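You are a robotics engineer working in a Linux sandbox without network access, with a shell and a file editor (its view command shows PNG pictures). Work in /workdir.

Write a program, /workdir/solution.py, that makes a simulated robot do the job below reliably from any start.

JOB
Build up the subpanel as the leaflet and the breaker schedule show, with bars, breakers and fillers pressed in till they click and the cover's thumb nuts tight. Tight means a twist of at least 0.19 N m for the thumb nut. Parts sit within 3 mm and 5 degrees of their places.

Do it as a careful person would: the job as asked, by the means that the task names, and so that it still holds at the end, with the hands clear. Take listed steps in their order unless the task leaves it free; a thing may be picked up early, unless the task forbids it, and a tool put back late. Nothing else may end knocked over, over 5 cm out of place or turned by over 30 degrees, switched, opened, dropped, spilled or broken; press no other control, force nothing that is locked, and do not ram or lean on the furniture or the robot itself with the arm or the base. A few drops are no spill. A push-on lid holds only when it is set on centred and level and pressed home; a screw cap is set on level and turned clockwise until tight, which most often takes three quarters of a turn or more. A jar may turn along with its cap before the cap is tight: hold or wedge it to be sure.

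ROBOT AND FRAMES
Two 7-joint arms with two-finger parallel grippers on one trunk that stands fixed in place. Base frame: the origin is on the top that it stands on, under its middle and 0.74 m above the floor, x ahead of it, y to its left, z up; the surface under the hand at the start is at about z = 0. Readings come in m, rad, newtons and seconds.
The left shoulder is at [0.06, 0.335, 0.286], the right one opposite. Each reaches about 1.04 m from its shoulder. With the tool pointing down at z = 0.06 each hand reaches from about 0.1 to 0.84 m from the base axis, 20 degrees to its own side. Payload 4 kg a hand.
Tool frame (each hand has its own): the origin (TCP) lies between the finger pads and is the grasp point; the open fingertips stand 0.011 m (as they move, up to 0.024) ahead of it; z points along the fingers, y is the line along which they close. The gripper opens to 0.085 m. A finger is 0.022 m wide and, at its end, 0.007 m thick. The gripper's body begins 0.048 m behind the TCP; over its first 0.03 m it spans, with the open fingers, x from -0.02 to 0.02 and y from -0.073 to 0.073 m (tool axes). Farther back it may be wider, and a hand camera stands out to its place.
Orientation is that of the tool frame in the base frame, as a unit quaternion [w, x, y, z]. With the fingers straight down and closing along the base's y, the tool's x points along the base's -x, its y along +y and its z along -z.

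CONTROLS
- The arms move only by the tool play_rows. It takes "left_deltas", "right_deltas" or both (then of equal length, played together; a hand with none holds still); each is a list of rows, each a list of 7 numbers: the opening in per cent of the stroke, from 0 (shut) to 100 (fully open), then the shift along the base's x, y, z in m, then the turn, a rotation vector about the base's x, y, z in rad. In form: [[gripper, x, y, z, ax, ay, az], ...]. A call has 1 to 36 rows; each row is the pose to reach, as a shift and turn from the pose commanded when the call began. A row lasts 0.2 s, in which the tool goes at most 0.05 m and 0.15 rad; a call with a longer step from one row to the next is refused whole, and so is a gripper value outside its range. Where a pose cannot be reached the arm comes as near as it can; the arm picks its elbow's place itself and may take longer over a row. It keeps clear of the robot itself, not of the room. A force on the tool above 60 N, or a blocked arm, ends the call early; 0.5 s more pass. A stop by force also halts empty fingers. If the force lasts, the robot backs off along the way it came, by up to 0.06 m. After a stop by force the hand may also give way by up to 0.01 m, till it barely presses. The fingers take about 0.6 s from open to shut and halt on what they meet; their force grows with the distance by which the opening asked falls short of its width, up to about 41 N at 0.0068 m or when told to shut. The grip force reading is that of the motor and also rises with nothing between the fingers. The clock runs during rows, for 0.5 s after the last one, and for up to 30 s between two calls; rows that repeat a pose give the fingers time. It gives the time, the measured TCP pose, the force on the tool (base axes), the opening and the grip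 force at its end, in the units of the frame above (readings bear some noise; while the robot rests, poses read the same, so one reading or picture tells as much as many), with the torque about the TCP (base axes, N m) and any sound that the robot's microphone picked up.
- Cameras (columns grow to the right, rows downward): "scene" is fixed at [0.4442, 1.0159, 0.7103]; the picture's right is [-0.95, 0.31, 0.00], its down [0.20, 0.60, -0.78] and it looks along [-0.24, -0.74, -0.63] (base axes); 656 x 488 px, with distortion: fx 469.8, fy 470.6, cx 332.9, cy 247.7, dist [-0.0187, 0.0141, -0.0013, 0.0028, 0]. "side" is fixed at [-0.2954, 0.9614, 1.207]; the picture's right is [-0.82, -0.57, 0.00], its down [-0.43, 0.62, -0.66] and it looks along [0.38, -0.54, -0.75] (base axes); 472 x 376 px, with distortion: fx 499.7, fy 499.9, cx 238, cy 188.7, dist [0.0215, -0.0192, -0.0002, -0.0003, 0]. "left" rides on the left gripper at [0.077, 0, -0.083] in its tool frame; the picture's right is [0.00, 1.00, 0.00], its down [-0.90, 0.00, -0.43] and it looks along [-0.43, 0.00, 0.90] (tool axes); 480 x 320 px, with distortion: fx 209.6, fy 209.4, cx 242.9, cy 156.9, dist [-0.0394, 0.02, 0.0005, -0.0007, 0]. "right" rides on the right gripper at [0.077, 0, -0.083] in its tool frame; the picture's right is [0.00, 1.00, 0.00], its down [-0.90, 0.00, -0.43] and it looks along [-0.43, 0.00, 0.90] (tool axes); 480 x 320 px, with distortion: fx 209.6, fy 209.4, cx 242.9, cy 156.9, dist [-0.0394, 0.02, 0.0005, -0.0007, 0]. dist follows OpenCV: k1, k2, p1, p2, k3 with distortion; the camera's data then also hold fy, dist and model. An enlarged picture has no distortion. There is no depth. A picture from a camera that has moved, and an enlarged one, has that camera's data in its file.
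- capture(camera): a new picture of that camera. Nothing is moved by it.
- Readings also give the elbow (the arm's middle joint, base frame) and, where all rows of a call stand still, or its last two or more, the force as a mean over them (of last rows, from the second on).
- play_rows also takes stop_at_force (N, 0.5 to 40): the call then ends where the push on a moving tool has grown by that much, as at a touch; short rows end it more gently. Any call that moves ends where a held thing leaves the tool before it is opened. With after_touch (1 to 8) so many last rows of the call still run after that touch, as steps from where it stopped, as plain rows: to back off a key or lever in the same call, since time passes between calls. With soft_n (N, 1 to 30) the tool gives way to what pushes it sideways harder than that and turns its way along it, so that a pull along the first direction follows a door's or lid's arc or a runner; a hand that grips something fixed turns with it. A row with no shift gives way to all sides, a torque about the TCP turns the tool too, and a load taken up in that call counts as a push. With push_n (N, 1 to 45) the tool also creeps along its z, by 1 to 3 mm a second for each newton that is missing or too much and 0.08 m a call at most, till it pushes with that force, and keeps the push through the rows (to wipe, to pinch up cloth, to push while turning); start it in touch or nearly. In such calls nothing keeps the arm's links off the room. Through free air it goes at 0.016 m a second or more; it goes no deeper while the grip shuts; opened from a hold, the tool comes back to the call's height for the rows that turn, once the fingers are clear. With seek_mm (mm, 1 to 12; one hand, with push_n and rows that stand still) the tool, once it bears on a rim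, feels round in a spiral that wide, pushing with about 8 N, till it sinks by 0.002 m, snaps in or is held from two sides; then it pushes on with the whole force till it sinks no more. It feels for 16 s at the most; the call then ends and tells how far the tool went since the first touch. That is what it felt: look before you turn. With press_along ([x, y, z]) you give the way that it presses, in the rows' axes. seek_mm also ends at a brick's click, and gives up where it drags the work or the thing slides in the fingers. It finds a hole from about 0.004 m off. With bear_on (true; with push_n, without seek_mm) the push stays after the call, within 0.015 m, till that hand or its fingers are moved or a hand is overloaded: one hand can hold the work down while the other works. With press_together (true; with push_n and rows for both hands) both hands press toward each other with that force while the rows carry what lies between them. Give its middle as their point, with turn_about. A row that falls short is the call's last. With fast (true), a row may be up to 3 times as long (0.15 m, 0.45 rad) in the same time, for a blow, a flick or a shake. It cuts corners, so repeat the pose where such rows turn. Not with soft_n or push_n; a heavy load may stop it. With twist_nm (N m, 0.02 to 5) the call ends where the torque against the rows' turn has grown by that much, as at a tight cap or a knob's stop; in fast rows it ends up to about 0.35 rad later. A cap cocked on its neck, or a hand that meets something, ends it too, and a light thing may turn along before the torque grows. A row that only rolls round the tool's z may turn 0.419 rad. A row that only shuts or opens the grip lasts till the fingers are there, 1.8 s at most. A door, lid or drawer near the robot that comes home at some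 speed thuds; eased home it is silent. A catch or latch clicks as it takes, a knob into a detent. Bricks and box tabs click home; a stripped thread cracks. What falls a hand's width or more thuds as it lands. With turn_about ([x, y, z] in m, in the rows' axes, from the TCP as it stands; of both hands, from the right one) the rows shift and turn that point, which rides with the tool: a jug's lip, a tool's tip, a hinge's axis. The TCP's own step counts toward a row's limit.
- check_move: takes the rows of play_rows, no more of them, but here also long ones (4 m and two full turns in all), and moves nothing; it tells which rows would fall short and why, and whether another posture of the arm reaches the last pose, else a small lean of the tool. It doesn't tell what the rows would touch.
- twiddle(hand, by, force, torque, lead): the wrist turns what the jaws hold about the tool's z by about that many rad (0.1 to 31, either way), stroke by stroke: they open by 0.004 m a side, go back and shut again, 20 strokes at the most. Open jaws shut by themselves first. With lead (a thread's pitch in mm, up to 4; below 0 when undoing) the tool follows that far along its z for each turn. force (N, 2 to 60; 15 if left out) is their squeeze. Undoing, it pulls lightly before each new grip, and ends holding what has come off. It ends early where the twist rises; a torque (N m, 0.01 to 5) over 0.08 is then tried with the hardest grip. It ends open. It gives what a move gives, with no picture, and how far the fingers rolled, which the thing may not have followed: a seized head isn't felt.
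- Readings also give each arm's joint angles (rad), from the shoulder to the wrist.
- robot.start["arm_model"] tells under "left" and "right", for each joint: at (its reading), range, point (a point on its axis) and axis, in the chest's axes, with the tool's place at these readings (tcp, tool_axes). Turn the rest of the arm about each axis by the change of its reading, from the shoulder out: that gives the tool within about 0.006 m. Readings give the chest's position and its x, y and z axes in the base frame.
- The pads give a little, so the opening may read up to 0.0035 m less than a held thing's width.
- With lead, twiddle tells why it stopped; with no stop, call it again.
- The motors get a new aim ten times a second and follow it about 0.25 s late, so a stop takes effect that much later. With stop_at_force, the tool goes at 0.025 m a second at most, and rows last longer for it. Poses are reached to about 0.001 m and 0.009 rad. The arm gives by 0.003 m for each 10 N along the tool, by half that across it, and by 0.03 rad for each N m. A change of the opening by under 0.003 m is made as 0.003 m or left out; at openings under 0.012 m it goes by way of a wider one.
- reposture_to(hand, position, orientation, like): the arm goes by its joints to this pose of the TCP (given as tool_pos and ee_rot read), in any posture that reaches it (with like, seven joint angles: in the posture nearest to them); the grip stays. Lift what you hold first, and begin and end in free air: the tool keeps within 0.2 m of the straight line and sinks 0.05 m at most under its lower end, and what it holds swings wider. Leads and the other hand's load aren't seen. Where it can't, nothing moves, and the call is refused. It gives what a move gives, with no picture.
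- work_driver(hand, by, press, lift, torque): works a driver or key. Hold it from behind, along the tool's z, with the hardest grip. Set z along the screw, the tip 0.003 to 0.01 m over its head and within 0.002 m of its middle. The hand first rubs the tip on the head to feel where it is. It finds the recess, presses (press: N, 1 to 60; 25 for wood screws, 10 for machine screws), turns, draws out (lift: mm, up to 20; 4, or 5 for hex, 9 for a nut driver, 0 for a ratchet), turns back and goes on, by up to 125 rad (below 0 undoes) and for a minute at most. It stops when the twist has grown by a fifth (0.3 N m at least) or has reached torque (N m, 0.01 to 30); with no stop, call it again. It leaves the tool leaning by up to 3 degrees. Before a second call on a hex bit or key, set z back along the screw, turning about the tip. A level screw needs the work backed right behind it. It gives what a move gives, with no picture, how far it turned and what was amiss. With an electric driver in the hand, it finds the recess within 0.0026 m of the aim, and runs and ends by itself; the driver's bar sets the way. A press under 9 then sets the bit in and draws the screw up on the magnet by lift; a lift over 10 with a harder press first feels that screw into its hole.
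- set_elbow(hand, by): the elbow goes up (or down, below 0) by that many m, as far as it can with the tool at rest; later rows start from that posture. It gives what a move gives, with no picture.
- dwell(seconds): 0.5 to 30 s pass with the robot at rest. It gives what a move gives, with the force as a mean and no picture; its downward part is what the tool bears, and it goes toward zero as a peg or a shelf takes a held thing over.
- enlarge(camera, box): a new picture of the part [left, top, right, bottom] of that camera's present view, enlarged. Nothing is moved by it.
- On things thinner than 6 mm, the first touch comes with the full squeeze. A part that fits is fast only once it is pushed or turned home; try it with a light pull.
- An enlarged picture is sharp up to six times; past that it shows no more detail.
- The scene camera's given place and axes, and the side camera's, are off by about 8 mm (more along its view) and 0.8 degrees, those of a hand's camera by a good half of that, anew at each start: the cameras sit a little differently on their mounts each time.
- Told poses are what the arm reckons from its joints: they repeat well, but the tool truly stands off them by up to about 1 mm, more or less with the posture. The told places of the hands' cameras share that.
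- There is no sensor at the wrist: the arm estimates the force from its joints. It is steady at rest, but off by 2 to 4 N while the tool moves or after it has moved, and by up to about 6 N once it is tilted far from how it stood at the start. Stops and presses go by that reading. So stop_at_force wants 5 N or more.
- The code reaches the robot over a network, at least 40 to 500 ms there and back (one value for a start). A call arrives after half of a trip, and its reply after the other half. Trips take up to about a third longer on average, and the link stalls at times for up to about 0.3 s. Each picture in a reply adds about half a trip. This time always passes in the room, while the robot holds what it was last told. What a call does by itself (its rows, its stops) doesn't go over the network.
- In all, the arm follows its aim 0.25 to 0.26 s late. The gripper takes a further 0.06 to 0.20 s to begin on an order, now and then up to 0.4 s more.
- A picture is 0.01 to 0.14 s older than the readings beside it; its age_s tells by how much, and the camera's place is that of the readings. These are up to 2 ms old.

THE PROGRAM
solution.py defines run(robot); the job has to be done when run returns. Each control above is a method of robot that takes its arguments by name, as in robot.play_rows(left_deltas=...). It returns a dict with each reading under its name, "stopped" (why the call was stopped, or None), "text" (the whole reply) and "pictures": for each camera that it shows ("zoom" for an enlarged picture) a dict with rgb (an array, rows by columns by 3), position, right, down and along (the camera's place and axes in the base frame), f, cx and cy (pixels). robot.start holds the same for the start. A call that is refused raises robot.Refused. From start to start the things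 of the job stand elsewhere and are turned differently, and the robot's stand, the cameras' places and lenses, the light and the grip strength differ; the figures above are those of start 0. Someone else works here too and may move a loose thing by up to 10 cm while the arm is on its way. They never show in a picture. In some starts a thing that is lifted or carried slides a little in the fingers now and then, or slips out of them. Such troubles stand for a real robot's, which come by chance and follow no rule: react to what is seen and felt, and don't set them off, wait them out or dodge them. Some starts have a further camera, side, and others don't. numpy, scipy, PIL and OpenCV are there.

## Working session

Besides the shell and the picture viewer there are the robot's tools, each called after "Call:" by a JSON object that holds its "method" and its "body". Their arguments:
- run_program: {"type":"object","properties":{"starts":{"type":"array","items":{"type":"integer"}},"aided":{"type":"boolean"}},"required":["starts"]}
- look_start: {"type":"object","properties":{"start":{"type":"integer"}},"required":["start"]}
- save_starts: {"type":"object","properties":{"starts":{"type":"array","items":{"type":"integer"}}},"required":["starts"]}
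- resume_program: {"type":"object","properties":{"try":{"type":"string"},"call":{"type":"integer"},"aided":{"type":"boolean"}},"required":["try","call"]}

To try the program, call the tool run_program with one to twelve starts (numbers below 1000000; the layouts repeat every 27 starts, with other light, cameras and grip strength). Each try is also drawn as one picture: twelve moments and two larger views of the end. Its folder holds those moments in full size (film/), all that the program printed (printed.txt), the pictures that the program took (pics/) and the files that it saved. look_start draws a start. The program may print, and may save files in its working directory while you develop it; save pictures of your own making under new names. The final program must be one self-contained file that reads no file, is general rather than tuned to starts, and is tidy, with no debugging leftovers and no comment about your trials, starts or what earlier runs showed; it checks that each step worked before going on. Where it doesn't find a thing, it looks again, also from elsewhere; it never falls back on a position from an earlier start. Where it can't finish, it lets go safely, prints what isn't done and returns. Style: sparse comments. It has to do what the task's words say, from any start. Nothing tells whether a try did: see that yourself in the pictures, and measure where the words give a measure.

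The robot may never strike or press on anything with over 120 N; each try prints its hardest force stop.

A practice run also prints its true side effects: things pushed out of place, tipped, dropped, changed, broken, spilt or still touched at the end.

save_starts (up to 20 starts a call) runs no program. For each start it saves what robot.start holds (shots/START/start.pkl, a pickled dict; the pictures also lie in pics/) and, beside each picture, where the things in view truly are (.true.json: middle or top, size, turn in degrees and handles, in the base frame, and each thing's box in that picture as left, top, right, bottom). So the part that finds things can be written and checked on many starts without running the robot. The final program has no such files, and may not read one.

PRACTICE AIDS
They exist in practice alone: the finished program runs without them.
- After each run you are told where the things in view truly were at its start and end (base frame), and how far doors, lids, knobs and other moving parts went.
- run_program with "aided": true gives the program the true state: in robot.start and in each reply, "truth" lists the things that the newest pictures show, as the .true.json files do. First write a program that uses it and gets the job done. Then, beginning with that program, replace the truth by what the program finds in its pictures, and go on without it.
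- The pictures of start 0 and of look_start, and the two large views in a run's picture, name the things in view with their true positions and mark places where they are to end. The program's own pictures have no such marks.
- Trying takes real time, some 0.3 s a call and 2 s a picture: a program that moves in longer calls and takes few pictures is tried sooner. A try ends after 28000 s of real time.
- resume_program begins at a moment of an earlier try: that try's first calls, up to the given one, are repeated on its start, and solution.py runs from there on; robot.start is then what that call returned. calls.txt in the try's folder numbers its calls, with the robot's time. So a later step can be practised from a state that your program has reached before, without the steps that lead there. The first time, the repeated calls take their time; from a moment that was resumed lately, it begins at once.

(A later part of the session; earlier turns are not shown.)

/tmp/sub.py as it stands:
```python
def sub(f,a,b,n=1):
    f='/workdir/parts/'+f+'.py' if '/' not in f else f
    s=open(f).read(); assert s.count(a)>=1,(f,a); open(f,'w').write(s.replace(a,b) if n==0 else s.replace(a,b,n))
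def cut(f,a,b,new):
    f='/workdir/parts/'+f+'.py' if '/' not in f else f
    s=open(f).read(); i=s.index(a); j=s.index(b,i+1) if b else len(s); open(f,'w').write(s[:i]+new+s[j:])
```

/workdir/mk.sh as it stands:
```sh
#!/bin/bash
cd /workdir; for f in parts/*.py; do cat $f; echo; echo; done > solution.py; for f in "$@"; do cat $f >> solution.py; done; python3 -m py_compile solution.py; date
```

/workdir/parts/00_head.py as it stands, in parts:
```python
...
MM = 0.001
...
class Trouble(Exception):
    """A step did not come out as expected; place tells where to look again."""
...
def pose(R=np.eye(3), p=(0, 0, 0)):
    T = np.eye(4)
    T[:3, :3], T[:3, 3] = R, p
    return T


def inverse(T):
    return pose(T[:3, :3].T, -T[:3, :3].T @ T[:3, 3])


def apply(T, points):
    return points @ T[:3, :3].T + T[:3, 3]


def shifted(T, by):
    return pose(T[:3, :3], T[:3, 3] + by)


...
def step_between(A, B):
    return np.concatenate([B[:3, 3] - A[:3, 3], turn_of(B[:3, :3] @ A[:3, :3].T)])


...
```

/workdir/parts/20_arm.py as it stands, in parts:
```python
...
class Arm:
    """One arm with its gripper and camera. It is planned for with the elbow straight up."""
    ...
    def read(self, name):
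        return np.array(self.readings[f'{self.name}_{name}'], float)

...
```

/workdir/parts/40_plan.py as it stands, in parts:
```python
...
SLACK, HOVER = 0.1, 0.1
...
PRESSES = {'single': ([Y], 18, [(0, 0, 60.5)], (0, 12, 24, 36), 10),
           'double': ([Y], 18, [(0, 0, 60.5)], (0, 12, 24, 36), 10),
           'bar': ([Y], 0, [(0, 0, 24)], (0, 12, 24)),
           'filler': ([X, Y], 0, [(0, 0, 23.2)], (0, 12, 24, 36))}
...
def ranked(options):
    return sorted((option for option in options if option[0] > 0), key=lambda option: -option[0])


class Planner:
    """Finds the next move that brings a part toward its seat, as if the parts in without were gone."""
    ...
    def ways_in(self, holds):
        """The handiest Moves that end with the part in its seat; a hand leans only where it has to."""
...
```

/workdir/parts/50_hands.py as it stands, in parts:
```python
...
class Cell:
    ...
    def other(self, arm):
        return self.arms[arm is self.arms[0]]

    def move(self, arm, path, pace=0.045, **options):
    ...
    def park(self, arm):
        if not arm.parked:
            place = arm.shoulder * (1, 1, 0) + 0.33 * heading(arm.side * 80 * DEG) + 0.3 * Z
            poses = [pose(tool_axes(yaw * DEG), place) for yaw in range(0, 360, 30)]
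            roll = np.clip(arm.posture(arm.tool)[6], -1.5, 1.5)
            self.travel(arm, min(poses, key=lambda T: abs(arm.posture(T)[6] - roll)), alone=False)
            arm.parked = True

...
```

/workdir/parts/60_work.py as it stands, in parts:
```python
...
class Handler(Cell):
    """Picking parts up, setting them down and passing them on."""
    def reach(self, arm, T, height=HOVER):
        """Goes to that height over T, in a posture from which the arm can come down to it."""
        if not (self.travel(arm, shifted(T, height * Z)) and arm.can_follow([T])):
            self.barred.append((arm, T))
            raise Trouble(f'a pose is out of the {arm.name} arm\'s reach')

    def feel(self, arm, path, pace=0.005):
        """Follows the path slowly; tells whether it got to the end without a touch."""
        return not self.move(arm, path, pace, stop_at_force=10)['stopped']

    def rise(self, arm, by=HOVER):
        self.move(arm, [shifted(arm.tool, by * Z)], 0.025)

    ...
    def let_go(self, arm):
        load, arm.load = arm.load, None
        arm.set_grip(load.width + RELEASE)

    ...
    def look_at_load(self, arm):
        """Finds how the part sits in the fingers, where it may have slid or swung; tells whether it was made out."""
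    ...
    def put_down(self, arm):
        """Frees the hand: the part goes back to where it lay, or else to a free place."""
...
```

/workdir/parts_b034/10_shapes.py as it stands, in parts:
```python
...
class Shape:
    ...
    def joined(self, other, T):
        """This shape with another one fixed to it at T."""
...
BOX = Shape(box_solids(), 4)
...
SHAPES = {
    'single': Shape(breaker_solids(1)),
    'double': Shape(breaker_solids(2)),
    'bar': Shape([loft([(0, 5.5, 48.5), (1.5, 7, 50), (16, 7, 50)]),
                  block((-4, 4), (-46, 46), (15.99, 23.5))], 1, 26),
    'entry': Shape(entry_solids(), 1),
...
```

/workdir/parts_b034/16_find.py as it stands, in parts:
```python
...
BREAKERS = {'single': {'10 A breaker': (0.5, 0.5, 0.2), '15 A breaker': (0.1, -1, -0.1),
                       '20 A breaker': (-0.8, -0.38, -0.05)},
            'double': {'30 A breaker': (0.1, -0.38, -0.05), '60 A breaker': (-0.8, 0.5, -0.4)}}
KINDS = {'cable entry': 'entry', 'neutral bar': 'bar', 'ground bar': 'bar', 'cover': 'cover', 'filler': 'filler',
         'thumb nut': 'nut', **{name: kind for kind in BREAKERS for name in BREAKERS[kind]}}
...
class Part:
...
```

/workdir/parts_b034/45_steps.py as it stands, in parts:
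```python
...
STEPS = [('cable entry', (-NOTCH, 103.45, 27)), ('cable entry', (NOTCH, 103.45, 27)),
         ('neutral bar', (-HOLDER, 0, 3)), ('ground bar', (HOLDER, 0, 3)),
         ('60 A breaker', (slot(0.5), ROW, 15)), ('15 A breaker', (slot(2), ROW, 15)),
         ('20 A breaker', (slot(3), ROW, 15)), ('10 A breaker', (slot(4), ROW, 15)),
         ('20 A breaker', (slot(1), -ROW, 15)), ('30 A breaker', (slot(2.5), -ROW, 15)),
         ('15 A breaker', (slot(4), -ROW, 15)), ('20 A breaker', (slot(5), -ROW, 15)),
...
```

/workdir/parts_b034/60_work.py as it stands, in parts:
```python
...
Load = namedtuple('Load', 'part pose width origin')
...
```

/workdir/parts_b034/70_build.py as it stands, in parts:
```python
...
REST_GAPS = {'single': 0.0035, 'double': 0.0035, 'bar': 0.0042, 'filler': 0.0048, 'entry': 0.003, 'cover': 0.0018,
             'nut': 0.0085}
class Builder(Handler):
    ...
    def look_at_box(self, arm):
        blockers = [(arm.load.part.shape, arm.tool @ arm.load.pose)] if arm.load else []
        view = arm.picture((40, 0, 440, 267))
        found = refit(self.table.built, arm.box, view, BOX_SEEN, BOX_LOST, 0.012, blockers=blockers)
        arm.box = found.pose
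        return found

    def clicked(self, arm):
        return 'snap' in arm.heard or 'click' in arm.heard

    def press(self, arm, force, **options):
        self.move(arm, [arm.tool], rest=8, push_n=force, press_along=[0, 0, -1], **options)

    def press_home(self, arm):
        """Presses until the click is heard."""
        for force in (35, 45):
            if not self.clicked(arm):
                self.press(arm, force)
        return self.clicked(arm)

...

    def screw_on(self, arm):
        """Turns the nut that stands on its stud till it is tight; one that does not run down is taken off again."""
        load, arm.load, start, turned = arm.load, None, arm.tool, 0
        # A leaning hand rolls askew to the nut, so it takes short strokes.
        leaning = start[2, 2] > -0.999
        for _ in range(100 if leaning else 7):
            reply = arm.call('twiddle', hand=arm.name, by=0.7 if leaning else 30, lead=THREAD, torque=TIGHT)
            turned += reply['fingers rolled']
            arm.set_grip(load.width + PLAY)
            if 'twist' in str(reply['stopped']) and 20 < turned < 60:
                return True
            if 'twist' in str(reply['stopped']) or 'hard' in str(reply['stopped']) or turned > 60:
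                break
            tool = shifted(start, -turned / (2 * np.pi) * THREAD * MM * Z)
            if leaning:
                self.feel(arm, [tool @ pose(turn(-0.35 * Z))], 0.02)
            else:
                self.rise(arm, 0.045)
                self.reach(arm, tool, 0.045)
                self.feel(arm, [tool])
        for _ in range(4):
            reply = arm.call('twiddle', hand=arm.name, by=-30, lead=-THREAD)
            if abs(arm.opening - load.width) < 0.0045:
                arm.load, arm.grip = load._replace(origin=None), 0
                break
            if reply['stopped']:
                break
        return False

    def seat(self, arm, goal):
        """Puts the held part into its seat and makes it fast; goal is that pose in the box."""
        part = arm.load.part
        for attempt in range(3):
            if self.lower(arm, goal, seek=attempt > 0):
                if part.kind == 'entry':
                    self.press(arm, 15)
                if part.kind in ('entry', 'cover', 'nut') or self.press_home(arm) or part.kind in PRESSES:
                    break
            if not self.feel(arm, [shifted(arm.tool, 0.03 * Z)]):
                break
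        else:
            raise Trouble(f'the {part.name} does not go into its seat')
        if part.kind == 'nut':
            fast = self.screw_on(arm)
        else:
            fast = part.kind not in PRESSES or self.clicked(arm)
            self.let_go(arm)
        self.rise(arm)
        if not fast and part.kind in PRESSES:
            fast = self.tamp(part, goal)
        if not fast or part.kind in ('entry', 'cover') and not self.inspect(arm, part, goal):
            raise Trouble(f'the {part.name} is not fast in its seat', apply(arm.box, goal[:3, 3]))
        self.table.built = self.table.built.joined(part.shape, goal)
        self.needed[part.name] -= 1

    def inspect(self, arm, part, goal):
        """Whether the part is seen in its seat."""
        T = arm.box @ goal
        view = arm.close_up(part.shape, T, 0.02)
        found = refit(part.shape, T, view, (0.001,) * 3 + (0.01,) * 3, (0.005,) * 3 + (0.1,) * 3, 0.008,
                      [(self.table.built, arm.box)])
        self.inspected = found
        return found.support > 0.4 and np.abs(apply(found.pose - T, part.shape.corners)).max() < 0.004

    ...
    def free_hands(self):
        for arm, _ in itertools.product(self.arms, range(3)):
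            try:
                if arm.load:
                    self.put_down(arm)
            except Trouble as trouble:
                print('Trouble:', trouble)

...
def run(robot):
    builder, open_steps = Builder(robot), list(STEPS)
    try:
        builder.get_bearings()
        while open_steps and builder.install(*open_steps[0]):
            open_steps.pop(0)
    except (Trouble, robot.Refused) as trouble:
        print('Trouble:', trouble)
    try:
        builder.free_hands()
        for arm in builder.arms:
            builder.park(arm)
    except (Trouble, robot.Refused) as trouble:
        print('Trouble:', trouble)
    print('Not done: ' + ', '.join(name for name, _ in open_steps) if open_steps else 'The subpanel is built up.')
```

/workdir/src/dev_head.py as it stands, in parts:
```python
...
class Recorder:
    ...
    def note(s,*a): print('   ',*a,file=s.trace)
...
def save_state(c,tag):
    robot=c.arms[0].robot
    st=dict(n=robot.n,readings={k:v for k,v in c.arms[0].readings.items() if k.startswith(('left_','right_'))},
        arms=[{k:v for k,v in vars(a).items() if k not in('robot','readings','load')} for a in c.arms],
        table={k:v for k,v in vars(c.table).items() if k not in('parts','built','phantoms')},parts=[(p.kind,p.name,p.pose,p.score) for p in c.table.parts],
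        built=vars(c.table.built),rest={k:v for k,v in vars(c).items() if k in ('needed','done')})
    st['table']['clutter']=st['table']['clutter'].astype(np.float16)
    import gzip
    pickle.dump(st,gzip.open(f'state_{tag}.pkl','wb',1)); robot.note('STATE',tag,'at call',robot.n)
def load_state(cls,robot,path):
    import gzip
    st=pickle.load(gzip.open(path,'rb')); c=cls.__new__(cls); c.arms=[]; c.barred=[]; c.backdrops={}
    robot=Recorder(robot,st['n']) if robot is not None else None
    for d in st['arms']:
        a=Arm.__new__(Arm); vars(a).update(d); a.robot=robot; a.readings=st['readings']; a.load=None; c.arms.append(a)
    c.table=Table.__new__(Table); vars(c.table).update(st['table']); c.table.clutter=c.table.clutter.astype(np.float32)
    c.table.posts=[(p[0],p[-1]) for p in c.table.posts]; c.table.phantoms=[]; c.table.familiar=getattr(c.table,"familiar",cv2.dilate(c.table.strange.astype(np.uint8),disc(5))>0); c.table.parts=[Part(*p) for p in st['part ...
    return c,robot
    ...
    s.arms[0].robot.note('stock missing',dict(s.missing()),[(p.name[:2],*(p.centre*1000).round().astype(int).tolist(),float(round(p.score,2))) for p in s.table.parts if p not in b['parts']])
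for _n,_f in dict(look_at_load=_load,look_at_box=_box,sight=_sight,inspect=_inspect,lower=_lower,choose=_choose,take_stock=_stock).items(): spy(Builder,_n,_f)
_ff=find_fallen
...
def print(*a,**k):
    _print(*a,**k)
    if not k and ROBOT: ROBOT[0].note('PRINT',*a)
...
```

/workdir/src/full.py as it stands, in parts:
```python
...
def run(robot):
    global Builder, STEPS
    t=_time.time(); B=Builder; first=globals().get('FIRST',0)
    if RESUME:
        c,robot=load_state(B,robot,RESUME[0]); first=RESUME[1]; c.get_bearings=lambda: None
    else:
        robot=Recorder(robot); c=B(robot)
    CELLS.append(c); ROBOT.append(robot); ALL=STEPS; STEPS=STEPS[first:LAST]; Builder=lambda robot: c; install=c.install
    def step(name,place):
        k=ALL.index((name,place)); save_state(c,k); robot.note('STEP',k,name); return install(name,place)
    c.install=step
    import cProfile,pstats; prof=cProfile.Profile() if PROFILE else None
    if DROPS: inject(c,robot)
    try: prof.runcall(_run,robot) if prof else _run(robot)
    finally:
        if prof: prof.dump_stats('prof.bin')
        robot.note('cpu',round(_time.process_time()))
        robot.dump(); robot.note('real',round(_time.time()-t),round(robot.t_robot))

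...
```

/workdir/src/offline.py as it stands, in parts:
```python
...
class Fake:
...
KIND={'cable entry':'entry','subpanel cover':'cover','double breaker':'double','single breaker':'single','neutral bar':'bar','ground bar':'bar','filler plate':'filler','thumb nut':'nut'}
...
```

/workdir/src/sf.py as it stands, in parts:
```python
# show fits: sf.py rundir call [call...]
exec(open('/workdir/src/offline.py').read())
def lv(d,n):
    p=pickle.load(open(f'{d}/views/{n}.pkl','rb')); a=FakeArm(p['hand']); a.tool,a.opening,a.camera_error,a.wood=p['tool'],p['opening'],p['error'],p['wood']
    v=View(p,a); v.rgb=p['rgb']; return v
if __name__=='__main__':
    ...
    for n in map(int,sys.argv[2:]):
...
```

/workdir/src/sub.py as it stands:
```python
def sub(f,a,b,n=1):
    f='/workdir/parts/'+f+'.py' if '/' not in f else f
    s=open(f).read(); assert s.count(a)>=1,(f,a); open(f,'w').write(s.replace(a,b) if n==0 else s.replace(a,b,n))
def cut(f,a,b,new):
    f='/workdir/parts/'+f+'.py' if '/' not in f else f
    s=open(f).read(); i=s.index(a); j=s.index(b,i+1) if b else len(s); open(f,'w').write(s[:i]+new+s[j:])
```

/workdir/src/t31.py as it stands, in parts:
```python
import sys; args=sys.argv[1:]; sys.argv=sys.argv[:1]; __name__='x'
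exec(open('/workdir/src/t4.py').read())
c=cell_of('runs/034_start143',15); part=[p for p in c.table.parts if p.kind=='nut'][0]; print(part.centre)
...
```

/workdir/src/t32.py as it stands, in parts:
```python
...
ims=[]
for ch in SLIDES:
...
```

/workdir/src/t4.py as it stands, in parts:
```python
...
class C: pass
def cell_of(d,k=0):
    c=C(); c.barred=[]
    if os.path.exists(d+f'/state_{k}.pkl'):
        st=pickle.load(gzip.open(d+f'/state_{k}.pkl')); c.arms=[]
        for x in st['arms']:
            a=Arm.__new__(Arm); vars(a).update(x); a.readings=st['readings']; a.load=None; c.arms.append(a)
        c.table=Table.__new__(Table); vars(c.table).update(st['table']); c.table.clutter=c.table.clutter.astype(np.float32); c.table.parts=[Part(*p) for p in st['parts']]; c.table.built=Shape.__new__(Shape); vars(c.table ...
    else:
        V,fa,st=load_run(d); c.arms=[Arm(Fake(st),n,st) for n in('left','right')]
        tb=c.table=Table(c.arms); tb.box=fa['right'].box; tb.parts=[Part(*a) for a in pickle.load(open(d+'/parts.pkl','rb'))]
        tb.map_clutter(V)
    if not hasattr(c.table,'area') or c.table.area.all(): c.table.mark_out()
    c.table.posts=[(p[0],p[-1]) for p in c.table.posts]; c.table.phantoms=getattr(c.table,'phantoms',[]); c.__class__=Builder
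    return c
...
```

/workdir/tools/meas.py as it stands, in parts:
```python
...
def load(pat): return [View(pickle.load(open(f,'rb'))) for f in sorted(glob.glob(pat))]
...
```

```bash
cd /workdir && python3 - <<'E'
exec(open('/workdir/src/sub.py').read())
cut('70_build',"    def clicked(self, arm):","    def press(self","""    def clicks(self):
        \"\"\"The latches heard to catch since the last part was done, less those heard to let go.\"\"\"
        return self.sounds['snap'] - self.sounds['pop']

""")
cut('70_build',"    def press_home(self, arm):","    def screw_on(self",'''    def press_home(self, arm, clicks):
        """Presses until so many clicks are counted."""
        for force in (35, 45):
            if self.clicks() < clicks:
                self.press(arm, force)

    def lower(self, arm, goal, seek):
        """Lines the held part up over its seat, lowers it and presses it home; tells whether it went in."""
        kind = arm.load.part.kind
        height = max(HOVER - goal[2, 3], 0.045)
        self.reach(arm, arm.box @ goal @ inverse(arm.load.pose), height)
        self.look_at_load(arm)
        if kind != 'cover':
            self.look_at_box(arm)
        tool = self.target = arm.box @ goal @ inverse(arm.load.pose)
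        aside = arm.box[:3, 0] * MM * (1 if kind in BREAKERS else np.sign(goal[0, 3]) * (kind == 'filler'))
        self.move(arm, [shifted(tool, height * Z + aside)], 0.02, rest=1)
        clicks, snaps, leeway = self.clicks(), self.sounds['snap'], REST_GAPS[kind]
        if self.feel(arm, [shifted(tool, 0.009 * Z + aside), shifted(tool, 0.007 * Z)]):
            self.feel(arm, [tool], 0.002)
        if seek and arm.tool[2, 3] - tool[2, 3] > leeway:
            self.press(arm, 10, seek_mm=4)
            leeway += 0.002 * (kind == 'filler')
        inside = arm.tool[2, 3] - tool[2, 3] < leeway or self.clicks() > clicks
        if inside and kind == 'entry':
            self.press(arm, 15)
        if inside and kind in PRESSES:
            self.press_home(arm, clicks + 1)
        return inside and (kind not in BREAKERS or self.sounds['snap'] > snaps)

    def tamp(self, part, seat, clicks):
        """Presses on top of a part in its seat, with empty fingers, unless so many clicks are counted."""
        for _, (arm, grasp, goal) in ranked(Planner(self, part, seat).ways_in(PRESSES[part.kind]))[:2]:
            hold, arm.grip = inverse(self.table.box) @ goal @ grasp.tool, grasp.width
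            try:
                self.reach(arm, arm.box @ hold, 0.06)
                self.look_at_box(arm)
                self.move(arm, [shifted(arm.box @ hold, height * Z) for height in (0.06, 0.03)], 0.02)
                self.feel(arm, [arm.box @ hold])
                self.press_home(arm, clicks)
                self.rise(arm, 0.06)
                return
            except Trouble as trouble:
                print('Trouble:', trouble)

    def secure(self, part, seat):
        """Presses on the new part, then on its neighbours if a latch has let go; tells whether all have clicked."""
        own = [(part, seat)] * (part.kind in PRESSES)
        others = sorted(self.latched, key=lambda other: np.linalg.norm(other[1] - seat)) if self.sounds['pop'] else []
        for suspect in own + others + own:
            if self.clicks() < len(own):
                self.tamp(*suspect, len(own))
        return self.clicks() >= len(own)

''')
sub('70_build','with empty fingers, unless so many clicks are counted."""','with empty fingers."""')
cut('70_build',"    def seat(self, arm, goal):","    def inspect(self",'''    def seat(self, arm, goal):
        """Puts the held part into its seat and makes it fast; goal is that pose in the box."""
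        part, built = arm.load.part, self.table.built
        for attempt in range(3):
            if self.lower(arm, goal, seek=attempt > 0) or not self.feel(arm, [shifted(arm.tool, 0.03 * Z)]):
                break
        else:
            raise Trouble(f'the {part.name} does not go into its seat')
        if part.kind == 'nut':
            fast = self.screw_on(arm)
            self.rise(arm)
        else:
            self.let_go(arm)
            self.rise(arm)
            heard = part.kind not in PRESSES or self.sounds['snap'] > 0
            fast = part.kind in PRESSES and self.clicks() > 0 or heard and self.inspect(arm, part, goal)
        self.table.built = built.joined(part.shape, goal)
        if part.kind in PRESSES:
            fast = self.secure(part, goal) or fast
        elif fast:
            self.secure(part, goal)
        if not fast:
            self.table.built = built
            raise Trouble(f'the {part.name} is not fast in its seat', apply(arm.box, goal[:3, 3]))
        self.latched += [(part, goal)] * (part.kind in PRESSES)
        self.needed[part.name] -= 1
        self.sounds.clear()

''')
sub('70_build',"""    try:
        builder.free_hands()
        for arm in builder.arms:
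            builder.park(arm)
    except (Trouble, robot.Refused) as trouble:
        print('Trouble:', trouble)
""","""    builder.free_hands()
    for arm in builder.arms * 2:
        try:
            builder.park(arm)
        except (Trouble, robot.Refused) as trouble:
            print('Trouble:', trouble)
""")
sub('70_build',"""                    self.put_down(arm)
            except Trouble as trouble:""","""                    self.put_down(arm)
            except (Trouble, arm.robot.Refused) as trouble:""")
f='/workdir/src/full.py'
sub(f,"c.barred=[]; c.backdrops={}","c.barred=[]; c.backdrops={}; c.sounds=Counter()")
sub(f,"a.load=None; c.arms.append(a)","a.load=None; a.sounds=c.sounds; c.arms.append(a)")
sub(f,"if k not in('robot','readings','load')}","if k not in('robot','readings','load','sounds')}")
sub(f,"first=RESUME[1]; c.get_bearings=lambda: None","first=RESUME[1]; c.get_bearings=lambda: None\n        c.latched=[(Part(KINDS[n],n,np.eye(4),2),pose(p=np.array(p)*MM)) for n,p in STEPS[:first] if KINDS[n] in PRESSES]")
sub(f,"for _n,_f in dict(","def _secure(s,a,r,b):\n    if s.sounds['pop'] or not r: s.arms[0].robot.note('secure',r,dict(s.sounds))\nfor _n,_f in dict(secure=_secure,")
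sub('/workdir/src/t4.py',"c=C(); c.barred=[]","c=C(); c.barred=[]; c.latched=[]; c.sounds=Counter()")
sub('/workdir/src/t4.py',"Arm(Fake(st),n,st)","Arm(Fake(st),n,st,c.sounds)")
E
grep -n "Arm(" src/*.py | cut -c1-150; sed -n 1,40p parts/16_find.py; ./mk.sh
```

```text
src/e1.py:2:    L=Arm(robot,'left'); Rr=Arm(robot,'right')
src/e2.py:5:    L,R=Arm(robot,'left',rd),Arm(robot,'right',rd)
src/e3.py:6:    L,R=Arm(robot,'left',rd),Arm(robot,'right',rd); views=[]
src/e4.py:7:    L,R=Arm(robot,'left',rd),Arm(robot,'right',rd); views=[]
src/fb.py:6:    p=pickle.load(open(f'{d}/views/{n}.pkl','rb')); a=FakeArm(p['hand']); a.tool,a.opening,a.camera_error,a.wood=p['tool'],p['opening'],p[
src/offline.py:12:    arms=arms or {n:FakeArm(n) for n in('left','right')}; V=[]
src/sf.py:4:    p=pickle.load(open(f'{d}/views/{n}.pkl','rb')); a=FakeArm(p['hand']); a.tool,a.opening,a.camera_error,a.wood=p['tool'],p['opening'],p[
src/surv.py:6:        c=cell_of(d); arms={a.name:a for a in c.arms}; fa={n:FakeArm(n) for n in arms}; V=[]
src/t16.py:4:    p=pickle.load(open(f'{d}/views/{n}.pkl','rb')); a=FakeArm(p['hand']); a.tool,a.opening,a.camera_error,a.wood=p['tool'],p['opening'],p
src/t24.py:8:        a=arms[h]=FakeArm(h); a.wood=wood_tone([v for v,l in zip(V,L) if v.arm.name==h and 'look' in l])
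src/t29.py:11:        p=pickle.load(open(f'{d}/views/{n}.pkl','rb')); f=FakeArm(p['hand']); f.tool,f.opening=p['tool'],p['opening']; v=View(p,f); v.ar
src/t4.py:13:        V,fa,st=load_run(d); c.arms=[Arm(Fake(st),n,st) for n in('left','right')]
src/t5.py:3:    V,fa,st=load_run(d); arms=[Arm(Fake(st),n,st) for n in('left','right')]
src/t6.py:4:V,fa,st=load_run(d); arms=[Arm(Fake(st),n,st) for n in('left','right')]
src/t7.py:11:    V,fa,st=load_run(d); arms=[Arm(Fake(st),n,st) for n in('left','right')]
# ---------------------------------------------------------------- finding things

CELL = 0.002
CERTAIN, SURE, FAIR, LIKELY = 1.55, 1.35, 1.17, 0.9
# Brightness of the body, warmth and greenness of the toggle.
BREAKERS = {'single': {'10 A breaker': (0.5, 0.5, 0.2), '15 A breaker': (0.1, -1, -0.1),
                       '20 A breaker': (-0.8, -0.38, -0.05)},
            'double': {'30 A breaker': (0.1, -0.38, -0.05), '60 A breaker': (-0.8, 0.5, -0.4)}}
KINDS = {'cable entry': 'entry', 'neutral bar': 'bar', 'ground bar': 'bar', 'cover': 'cover', 'filler': 'filler',
         'thumb nut': 'nut', **{name: kind for kind in BREAKERS for name in BREAKERS[kind]}}


class Grid:
    """Square cells on the table; rows run along x and columns along y."""

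    def __init__(self, low, high):
        self.low = np.array(low[:2], float)
        self.shape = tuple(int(n) for n in np.round((np.array(high[:2]) - self.low) / CELL) + 1)

    def cells(self, points):
        return tuple(np.minimum(np.maximum((points[..., k] - self.low[k]) / CELL + 0.5, 0), size - 1).astype(int)
                     for k, size in enumerate(self.shape))

    def point(self, row, column):
        return np.r_[self.low + CELL * np.array([row, column]), 0]

    def paint(self, solids, value=1, image=None):
        image = np.zeros(self.shape, np.uint8) if image is None else image
        for solid in solids:
            outline = cv2.convexHull(np.round(16 * (solid[:, 1::-1] - self.low[::-1]) / CELL).astype(np.int32))
            cv2.fillConvexPoly(image, outline, float(value), shift=4)
        return image


TABLE = Grid((-0.14, -1.2), (0.8, 0.8))
Rest = namedtuple('Rest', 'kind up height')
USUAL_RESTS = [Rest('cover', Z, 0.003), Rest('double', X, 0.05), Rest('double', Z, 0.045),
               Rest('single', X, 0.0248), Rest('single', Z, 0.045), Rest('bar', X, 0.011), Rest('bar', Z, 0.016),
               Rest('entry', Z, 0.0337), Rest('filler', Z, 0.0083), Rest('nut', Z, 0.015)]
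ODD_RESTS = [Rest('entry', Y, 0.0132), Rest('entry', X, 0.038), Rest('double', Y, 0.076), Rest('single', Y, 0.076),
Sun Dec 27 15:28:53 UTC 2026Traceback (most recent call last):
  File "<stdin>", line 109, in <module>
  File "<string>", line 3, in sub
AssertionError: ('/workdir/src/full.py', 'c.barred=[]; c.backdrops={}')
```

```bash
cd /workdir && python3 - <<'E'
exec(open('/workdir/src/sub.py').read())
cut('70_build',"            heard = part.kind not in PRESSES or","            self.table.built = built\n","""            fast = part.kind in PRESSES or self.inspect(arm, part, goal)
        self.table.built = built.joined(part.shape, goal)
        if not (fast and self.secure(part, goal)):
""")
f='/workdir/src/dev_head.py'; g='/workdir/src/full.py'
import os
def S(a,b):
    for p in (f,g):
        if a in open(p).read(): return sub(p,a,b)
    print('MISSING',a)
S("c.barred=[]; c.backdrops={}","c.barred=[]; c.backdrops={}; c.sounds=Counter()")
S("a.load=None; c.arms.append(a)","a.load=None; a.sounds=c.sounds; c.arms.append(a)")
S("if k not in('robot','readings','load')}","if k not in('robot','readings','load','sounds')}")
S("first=RESUME[1]; c.get_bearings=lambda: None","first=RESUME[1]; c.get_bearings=lambda: None\n        c.latched=[(Part(KINDS[n],n,np.eye(4),2),pose(p=np.array(p)*MM)) for n,p in STEPS[:first] if KINDS[n] in PRESSES]")
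S("for _n,_f in dict(","def _secure(s,a,r,b):\n    if s.sounds['pop'] or not r: s.arms[0].robot.note('secure',r,dict(s.sounds))\nfor _n,_f in dict(secure=_secure,")
sub('/workdir/src/t4.py',"c=C(); c.barred=[]","c=C(); c.barred=[]; c.latched=[]; c.sounds=Counter()")
sub('/workdir/src/t4.py',"Arm(Fake(st),n,st)","Arm(Fake(st),n,st,c.sounds)")
E
./mk.sh; cat > src/t35.py <<'E'
import sys; ds=sys.argv[1:]; sys.argv=sys.argv[:1]; __name__='x'
exec(open('/workdir/src/t4.py').read())
for d in ds:
    c=cell_of(d,13); out=[]
    c.table.built=BOX
    for n,p in STEPS[:12]: c.table.built=c.table.built.joined(SHAPES[KINDS[n]],pose(p=np.array(p)*MM))
    for k,(n,p) in enumerate(STEPS[:15]):
        if k>=12: c.table.built=c.table.built.joined(SHAPES[KINDS[n]],pose(p=np.array(p)*MM))
        if KINDS[n] in PRESSES:
            w=ranked(Planner(c,Part(KINDS[n],n,np.eye(4),2),pose(p=np.array(p)*MM)).ways_in(PRESSES[KINDS[n]]))
            out.append('%s:%d/%s'%(n[:2],len(w),w and '%s%.0f'%(w[0][1].arm.name[0],np.degrees(np.arccos(-w[0][1].grasp.tool[2,2])))))
    print(d[-8:],(c.table.box[:2,3]*100).round(),*out)
E
OMP_NUM_THREADS=1 timeout 570 python3 src/t35.py $(ls -d runs/03[24]_* | grep -v "152\|129")
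```

```text
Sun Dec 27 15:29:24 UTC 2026
start111 [ 27. -43.] ne:2/l0 gr:2/r0 60:6/r0 15:6/r0 20:6/r0 10:6/r0 20:6/l24 30:8/r12 15:6/r12 20:6/r0 fi:12/r0 fi:4/r12
start115 [32. 12.] ne:4/l0 gr:4/l0 60:12/l0 15:12/l0 20:12/l0 10:12/l0 20:12/l0 30:12/l0 15:12/l0 20:12/l0 fi:24/l0 fi:22/l0
start121 [32. 12.] ne:4/l0 gr:4/l0 60:12/l0 15:12/l0 20:12/l0 10:12/l0 20:12/l0 30:12/l0 15:12/l0 20:12/l0 fi:24/l0 fi:22/l0
start122 [32. 12.] ne:4/l0 gr:4/l0 60:12/l0 15:12/l0 20:12/l0 10:12/l0 20:12/l0 30:12/l0 15:12/l0 20:12/l0 fi:24/l0 fi:22/l0
start126 [ 32. -53.] ne:2/r0 gr:2/r0 60:6/r0 15:6/r0 20:6/r0 10:6/r0 20:6/r0 30:6/r0 15:6/r0 20:6/r0 fi:12/r0 fi:10/r0
start132 [32. 12.] ne:4/l0 gr:4/l0 60:12/l0 15:12/l0 20:12/l0 10:12/l0 20:12/l0 30:12/l0 15:12/l0 20:12/l0 fi:24/l0 fi:22/l0
start133 [32. 12.] ne:4/l0 gr:4/l0 60:12/l0 15:12/l0 20:12/l0 10:12/l0 20:12/l0 30:12/l0 15:12/l0 20:12/l0 fi:24/l0 fi:22/l0
start136 [32. -8.] ne:4/l0 gr:4/l0 60:12/l0 15:12/l0 20:12/l0 10:12/l0 20:12/l0 30:12/l0 15:12/l0 20:12/l0 fi:24/l0 fi:24/l0
start137 [ 32. -38.] ne:4/l0 gr:2/r0 60:10/r0 15:6/r0 20:6/r0 10:6/r0 20:8/l12 30:6/r12 15:6/r0 20:6/r0 fi:12/r0 fi:18/l12
start139 [ 32. -53.] ne:2/r0 gr:2/r0 60:6/r0 15:6/r0 20:6/r0 10:6/r0 20:6/r0 30:6/r0 15:6/r0 20:6/r0 fi:12/r0 fi:10/r0
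start140 [ 32. -38.] ne:4/l0 gr:2/r0 60:10/r0 15:6/r0 20:6/r0 10:6/r0 20:8/l12 30:6/r12 15:6/r0 20:6/r0 fi:12/r0 fi:18/l12
start143 [ 32. -28.] ne:4/l0 gr:2/r0 60:12/l0 15:12/r0 20:10/r0 10:10/r0 20:12/l0 30:12/l0 15:10/l12 20:8/l12 fi:12/r0 fi:22/l0
start144 [ 32. -28.] ne:4/l0 gr:2/r0 60:12/l0 15:12/r0 20:10/r0 10:10/r0 20:12/l0 30:10/l0 15:10/l12 20:8/l12 fi:12/r0 fi:22/l0
start147 [ 32. -38.] ne:4/l0 gr:2/r0 60:10/r0 15:6/r0 20:6/r0 10:6/r0 20:8/l12 30:6/r12 15:6/r0 20:6/r0 fi:12/r0 fi:18/l12
start150 [ 32. -28.] ne:4/l0 gr:2/r0 60:12/l0 15:12/r0 20:10/r0 10:10/r0 20:12/l0 30:10/l0 15:10/l12 20:8/l12 fi:12/r0 fi:22/l0
start155 [ 32. -28.] ne:4/l0 gr:2/r0 60:12/l0 15:12/r0 20:10/r0 10:10/r0 20:12/l0 30:12/l0 15:10/l12 20:8/l12 fi:12/r0 fi:22/l0
start158 [32.  2.] ne:4/l0 gr:4/l0 60:12/l0 15:12/l0 20:12/l0 10:12/l0 20:12/l0 30:12/l0 15:12/l0 20:12/l0 fi:24/l0 fi:24/l0
start161 [32. 12.] ne:4/l0 gr:4/l0 60:12/l0 15:12/l0 20:12/l0 10:12/l0 20:12/l0 30:12/l0 15:12/l0 20:12/l0 fi:24/l0 fi:22/l0
```

```bash
cd /workdir && cat > src/t36.py <<'E'
# replay look_at_load with the present code
import sys; ds=sys.argv[1:]; sys.argv=sys.argv[:1]
exec(open('/workdir/src/sf.py').read().split("if __name__")[0])
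class A: pass
for d in ds:
    F=pickle.load(open(d+'/fits.pkl','rb')); lines={int(l.split()[0]):l for l in open(d+'/trace.txt') if l[0].isdigit()}
    for n,kind,T,prior,tr in F:
        if prior is not None and 'look_at_load' in lines.get(n,''):
            v=lv(d,n); sh=SHAPES[kind]; tool=v.tool; held=inverse(tool)@prior
            a=A(); a.tool=tool; a.close_up=lambda *x: v; a.load=Load(Part(kind,'',T,1),held,held,0,None)
            ok=Handler.look_at_load(None,a); N=tool@a.load.pose
            tr=tr['things'] if isinstance(tr,dict) else tr or []
            def err(P):
                c=apply(P,sh.centre); t=min((t for t in tr if KIND.get(t['name'])==kind),key=lambda t:np.linalg.norm(c-t['centre']),default=None); return t and (((t['centre']-c)*1000).round(1),t['tilt'],round(np.degrees(np.arccos(min(1,P[2,2])))))
            if np.abs(step_between(T,N)).max()>1e-4 or not ok: print(d[-12:],n,kind,lines[n].split()[-1][-10:],ok,'old',err(T),'new',err(N))
E
nproc; ls -d runs/03[234]_* | xargs -P 4 -n 8 env OMP_NUM_THREADS=1 timeout 560 python3 src/t36.py
```

```text
2
034_start150 650 filler load<lower True old (array([-0. , -0.8, -3.3]), 0, 0) new (array([-0.4,  0.7, -1.1]), 0, 0)
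034_start150 690 filler load<lower True old (array([ 0.4, -0. , -2.6]), 0, 0) new (array([0.6, 2.3, 0.7]), 0, 0)
034_start150 698 filler load<lower True old (array([ 0.4, -1.8, -4.1]), 0, 0) new (array([-0.1, -0.6, -2.3]), 0, 0)
034_start150 707 filler load<lower True old (array([ 1.3, -1.8, -3.1]), 7, 1) new (array([ 1.3, -0.6, -1.2]), 7, 14)
034_start150 715 filler d<set_down False old (array([ 5.9, -2.9, -6.8]), 6, 0) new (array([ 5.9, -2.9, -6.8]), 6, 0)
034_start150 729 filler load<lower False old (array([ 0.2, -0.8, -2.6]), 0, 0) new (array([ 0.3, -0.9,  0.3]), 0, 0)
034_start155 263 bar d<set_down True old (array([ 0.9, -0.6, -1.4]), 0, 0) new (array([ 0.4, -0.6, -0.3]), 0, 0)
034_start161 535 single d<set_down True old (array([ 7.9,  0.5, -0.8]), 18, 0) new (array([ 5.5,  0.4, 13.6]), 18, 10)
034_start136 611 filler load<lower True old (array([ 1.4, -0. , -1.9]), 0, 0) new (array([1.1, 2.4, 2.4]), 0, 0)
034_start137 702 filler load<lower True old (array([ 0.5, -0.9, -1.3]), 0, 0) new (array([0.4, 1.6, 3. ]), 0, 0)
034_start139 250 bar load<lower True old (array([-0.9,  0.5, -1.8]), 0, 0) new (array([-0.9,  0.4,  2.8]), 0, 5)
034_start139 312 bar load<lower True old (array([ 1.4, -2. , -1.7]), 1, 0) new (array([ 0.2, -2. ,  0.3]), 1, 0)
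034_start140 687 single load<lower True old (array([-0.1, -1.8, -8.8]), 6, 0) new (array([-0. ,  0.4, -1.1]), 6, 5)
034_start140 694 single load<lower True old (array([ 0.8, -2.3, -9.8]), 6, 0) new (array([ 0.4,  0.8, -1.6]), 6, 5)
034_start140 729 double d<set_down True old (array([ 1.8,  1.4, -1.4]), 1, 0) new (array([ 1.8,  1.3, -0.7]), 1, 0)
034_start144 675 single d<set_down True old (array([ 2.5,  3.3, -0.3]), 90, 90) new (array([-0.8,  0.6,  1. ]), 90, 90)
032_start111 328 single d<set_down True old (array([ 1.2,  0.5, -0.5]), 1, 1) new (array([ 1.2,  0.4, -0.3]), 1, 1)
032_start111 343 single load<lower True old (array([1.2, 0.3, 0. ]), 0, 0) new (array([1.2, 0.3, 0. ]), 0, 0)
032_start111 363 single d<set_down True old (array([ 1.4, -0. ,  1.2]), 0, 0) new (array([ 1.4, -0. ,  1.2]), 0, 0)
032_start111 378 single load<lower True old (array([0.6, 0.4, 0.2]), 0, 0) new (array([0.6, 0.4, 0.2]), 0, 0)
032_start111 466 single load<lower True old (array([ 0.9, -0.1,  1.3]), 0, 0) new (array([ 0.9, -0.1,  1.3]), 0, 0)
032_start111 486 double d<set_down True old (array([-0.3, -0.6, -0.4]), 90, 90) new (array([-1.7, -0. ,  3.4]), 90, 90)
032_start115 321 single d<set_down True old (array([-0.1,  0. ,  0.2]), 1, 1) new (array([-0.1,  0. ,  0.2]), 1, 1)
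032_start115 520 single load<lower True old (array([-0.4, -0.8, -0.9]), 0, 0) new (array([-0.4, -0.8, -0.9]), 0, 0)
032_start115 540 single d<set_down True old (array([-0.6, -0.5, -0.3]), 90, 89) new (array([-0.6, -0.5, -0.3]), 90, 89)
032_start115 555 single d<set_down True old (array([-0.2,  0.1, -0.3]), 0, 1) new (array([-0.2,  0.1, -0.3]), 0, 1)
032_start115 597 single d<set_down True old (array([-0.4,  1.4,  0.8]), 0, 0) new (array([-0.4,  1.4,  0.7]), 0, 0)
032_start115 766 filler load<lower False old (array([-0.2,  1.2,  1.2]), 0, 0) new (array([-0.2,  1.2,  1.2]), 0, 0)
032_start121 327 single load<lower True old (array([-0.3, -1. , -0.1]), 1, 0) new (array([-0.4, -1. , -0.1]), 1, 0)
032_start121 458 double d<set_down True old (array([-1. ,  0.8, -0.3]), 0, 0) new (array([-1. ,  0.8, -0.3]), 0, 0)
032_start121 571 cover load<lower True old (array([-0.8, -0.7, -0.1]), 0, 0) new (array([-0.8, -0.8, -0.1]), 0, 0)
032_start122 307 single d<set_down True old (array([ 0.7, -0. , -0.1]), 0, 0) new (array([ 0.7, -0. , -0.1]), 0, 0)
032_start122 459 single load<lower True old (array([ 1. , -0.3, -0.8]), 0, 0) new (array([ 1. , -0.3, -0.8]), 0, 0)
032_start122 521 single d<set_down True old (array([ 0.9, -0.6, -0.1]), 0, 0) new (array([ 0.9, -0.6, -0.1]), 0, 0)
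032_start122 562 single d<set_down True old (array([-0.8, -0.5,  0.8]), 1, 1) new (array([-0.8, -0.5,  0.8]), 1, 1)
032_start126 280 bar <hand_over True old (array([1.2, 0.5, 0.1]), 45, 45) new (array([1.2, 0.5, 0.1]), 45, 45)
032_start126 353 single d<set_down True old (array([0.3, 0.3, 0.9]), 0, 0) new (array([0.3, 0.3, 0.9]), 0, 0)
032_start129 230 bar load<lower True old (array([0.2, 0.2, 0.1]), 1, 0) new (array([0.2, 0.2, 0.1]), 1, 0)
032_start132 388 single d<set_down True old (array([ -0.1,   1.4, -10.5]), 2, 0) new (array([ 0.1, -1.5,  1.4]), 2, 1)
032_start132 397 single d<set_down True old (array([ -0.4,  -1.4, -10.5]), 2, 0) new (array([ 0.4, -0.2,  1.2]), 2, 0)
032_start132 539 single d<set_down True old (array([ 0.9, -0.4, -0.6]), 2, 0) new (array([ 0.9, -0.3, -0.6]), 2, 0)
032_start132 554 single load<lower True old (array([0.8, 0.6, 0.4]), 0, 0) new (array([0.8, 0.6, 0.4]), 0, 0)
032_start132 785 filler load<lower True old (array([0.8, 0.3, 0.3]), 0, 0) new (array([0.8, 0.3, 0.3]), 0, 0)
032_start133 166 entry load<lower True old (array([-0.5, -0.6,  0.5]), 0, 0) new (array([-0.5, -0.6,  0.5]), 0, 0)
032_start133 264 double d<set_down True old (array([-0.2, -0.2, -0.2]), 90, 90) new (array([-0.1, -0.3, -0.2]), 90, 90)
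032_start133 279 double d<set_down True old (array([ 0.2, -0.9,  0.3]), 0, 0) new (array([ 0.2, -0.9,  0.3]), 0, 0)
032_start133 297 double load<lower True old (array([ 0. , -0.7,  0.3]), 0, 0) new (array([ 0. , -0.7,  0.2]), 0, 0)
032_start133 414 single d<set_down True old (array([ 1. ,  0.2, -0.1]), 0, 0) new (array([0.9, 0.7, 1.7]), 0, 0)
032_start133 432 single load<lower True old (array([-0.3, -0.6, -0.5]), 0, 0) new (array([-0.3, -0.6, -0.5]), 0, 0)
032_start133 570 double load<lower True old (array([-0.6, -0.4, -0.5]), 0, 0) new (array([-0.6, -0.4, -0.5]), 0, 0)
032_start133 590 single d<set_down True old (array([-0.5, -0.3, -0.3]), 0, 0) new (array([-0.5, -0.3, -0.3]), 0, 0)
032_start133 646 single load<lower True old (array([ 0. , -0.7, -0.3]), 0, 0) new (array([ 0. , -0.7, -0.3]), 0, 0)
032_start133 736 nut load<lower True old (array([ -23.7, -511.1, -108.6]), 0, 0) new (array([ -23.7, -511.1, -108.6]), 0, 0)Traceback (most recent call last):
  File "/workdir/src/t36.py", line 6, in <module>
    F=pickle.load(open(d+'/fits.pkl','rb')); lines={int(l.split()[0]):l for l in open(d+'/trace.txt') if l[0].isdigit()}
                  ~~~~^^^^^^^^^^^^^^^^^^^^
FileNotFoundError: [Errno 2] No such file or directory: 'runs/033_start112/fits.pkl'
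```

```bash
cd /workdir && OMP_NUM_THREADS=1 python3 src/t32.py runs/034_start136 611; OMP_NUM_THREADS=1 python3 src/t32.py runs/034_start137 702; sed -n 1,95p parts/15_view.py
```

```text
[0. 0. 0.] [ 0.1 -1.1  0.7] 0.43 35
[0. 0. 3.] [-0.7 -0.2  2.1] 0.52 52
[0. 0. 6.] [-0.4 -0.2  5.7] 0.23 -16
[0. 0. 9.] [-1.7 -0.3  8. ] 0.22 -21
[ 0.  0. 12.] [ 1.  -0.  12.8] 0.26 -10
[-4.  0.  0.] [-3.4  0.   0.4] 0.34 8
[4. 0. 0.] [ 3.1 -0.8 -0.4] 0.26 -10
[0. 0. 0.] [-0.3  0.1 -0.2] 0.40 24
[0. 0. 3.] [-0.3  0.1  2.8] 0.42 27
[0. 0. 6.] [0.1 0.1 6. ] 0.40 24
[0. 0. 9.] [-1.1 -0.   8.3] 0.41 27
[ 0.  0. 12.] [-0.7 -0.  11.9] 0.38 20
[-4.  0.  0.] [-2.9  0.   1.4] 0.48 39
[4. 0. 0.] [ 3.7  0.2 -0.3] 0.40 24
# ---------------------------------------------------------------- pictures

# Edge images are kept as whole numbers, with so many to a grey level.
FINE = 64


def ramp(value, low, high):
    return np.clip((value - low) / (high - low), 0, 1)


def disc(radius):
    return cv2.getStructuringElement(cv2.MORPH_ELLIPSE, (2 * radius + 1,) * 2)


def sample(image, uv):
    uv = uv.astype(np.float32)
    if uv.size == 0:
        return np.zeros(uv.shape[:-1] + image.shape[2:])
    values = cv2.remap(image, uv.reshape(len(uv), -1, 2), None, cv2.INTER_LINEAR, None, cv2.BORDER_REPLICATE)
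    return values.reshape(uv.shape[:-1] + image.shape[2:])


class View:
    """An enlarged picture of a hand camera. Warmth, the log of red over blue, tells wood from parts."""

    def __init__(self, picture, arm):
        self.arm, self.tool, self.opening = arm, arm.tool, arm.opening
        u, _, v = np.linalg.svd(np.stack([picture[axis] for axis in ('right', 'down', 'along')], 1))
        self.told = pose(u @ v, picture['position'])
        self.focal, self.middle = picture['f'], np.array([picture['cx'], picture['cy']])
        self.rgb, rgb = picture['rgb'], picture['rgb'].astype(np.float32)
        self.size = np.array(rgb.shape[1::-1])
        tint = np.log((rgb[..., :1] + 10) / (rgb[..., 2:] + 10))
        levels = cv2.GaussianBlur(np.dstack([16 * np.sqrt(rgb + 4), 60 * tint]), (0, 0), 0.8)
        self.edge_image = (FINE * levels).astype(np.int16)

    @property
    def camera(self):
        return self.told @ self.arm.camera_error

    def tones(self):
        """Brightness, warmth and greenness of each pixel."""
        logs = cv2.log(cv2.GaussianBlur(self.rgb.astype(np.float32), (0, 0), 1) + 3)
        return cv2.transform(logs, np.array([[1 / 3, 1 / 3, 1 / 3], [1, 0, -1], [-0.5, 1, -0.5]]))

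    @cached_property
    def foreground(self):
        brightness, warmth, greenness = cv2.split(self.tones() - self.arm.wood)
        dark = ramp(-brightness, 0.3, 0.8)
        mask = np.maximum.reduce([ramp(0.1 * dark - warmth, 0.14, 0.26), ramp(warmth, 0.28, 0.42),
                                  ramp(np.abs(greenness), 0.08, 0.14)]).astype(np.float32)
        return cv2.morphologyEx(mask, cv2.MORPH_CLOSE, np.ones((3, 3)))

    def slopes(self, radius):
        """How well an edge across each of eight directions is borne out within radius of each pixel."""
        du, dv = (cv2.Sobel(self.edge_image, cv2.CV_32F, *order) / (8 * FINE) for order in ((1, 0), (0, 1)))
        maps = [ramp(np.linalg.norm(du * np.cos(a) + dv * np.sin(a), axis=2), 2, 12)
                for a in np.arange(8, dtype=np.float32) * np.pi / 8]
        return np.array([cv2.GaussianBlur(cv2.dilate(image, disc(int(radius))), (0, 0), 1 + 0.4 * radius)
                         for image in maps])

    def project(self, points):
        local = apply(inverse(self.camera), points)
        return self.middle + self.focal * local[..., :2] / np.maximum(local[..., 2:], 0.005)

    def shows(self, points, border=3):
        uv = self.project(points)
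        return ((uv > border) & (uv < self.size - border - 1)).all(-1)

    def on_plane(self, image, height, outside):
        """The image as it lies on the level plane at that height."""
        lens = np.array([[self.focal, 0, self.middle[0]], [0, self.focal, self.middle[1]], [0, 0, 1]])
        cells = np.array([[0, CELL, TABLE.low[0]], [CELL, 0, TABLE.low[1]], [0, 0, height], [0, 0, 1]])
        matrix = lens @ inverse(self.camera)[:3] @ cells
        return cv2.warpPerspective(image, matrix, TABLE.shape[::-1], None, cv2.INTER_LINEAR | cv2.WARP_INVERSE_MAP,
                                   cv2.BORDER_CONSTANT, outside)

    def silhouette(self, things, grow):
        mask = np.zeros(self.size[::-1], np.uint8)
        for shape, T in things:
            if self.shows(apply(T, shape.corners), -20).any():
                for solid in shape.solids:
                    outline = cv2.convexHull(np.round(self.project(apply(T, solid))).astype(np.int32))
                    cv2.fillConvexPoly(mask, outline, 1)
        return cv2.dilate(mask, disc(grow)) > 0

    def in_sight(self, points, blockers):
        keep = self.shows(points)
        for other, place in [(finger_shape(round(self.opening / MM)), self.tool), *blockers]:
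            local = inverse(place)
            keep[keep] = ~other.hides(apply(local, points[keep]), apply(local, self.camera[:3, 3]), 0.7 * MM)
        return keep

    def open_edges(self, shape, T, blockers=()):
        """Indices of the shape's edge points in plain sight, and which of them lie on an outline."""
```

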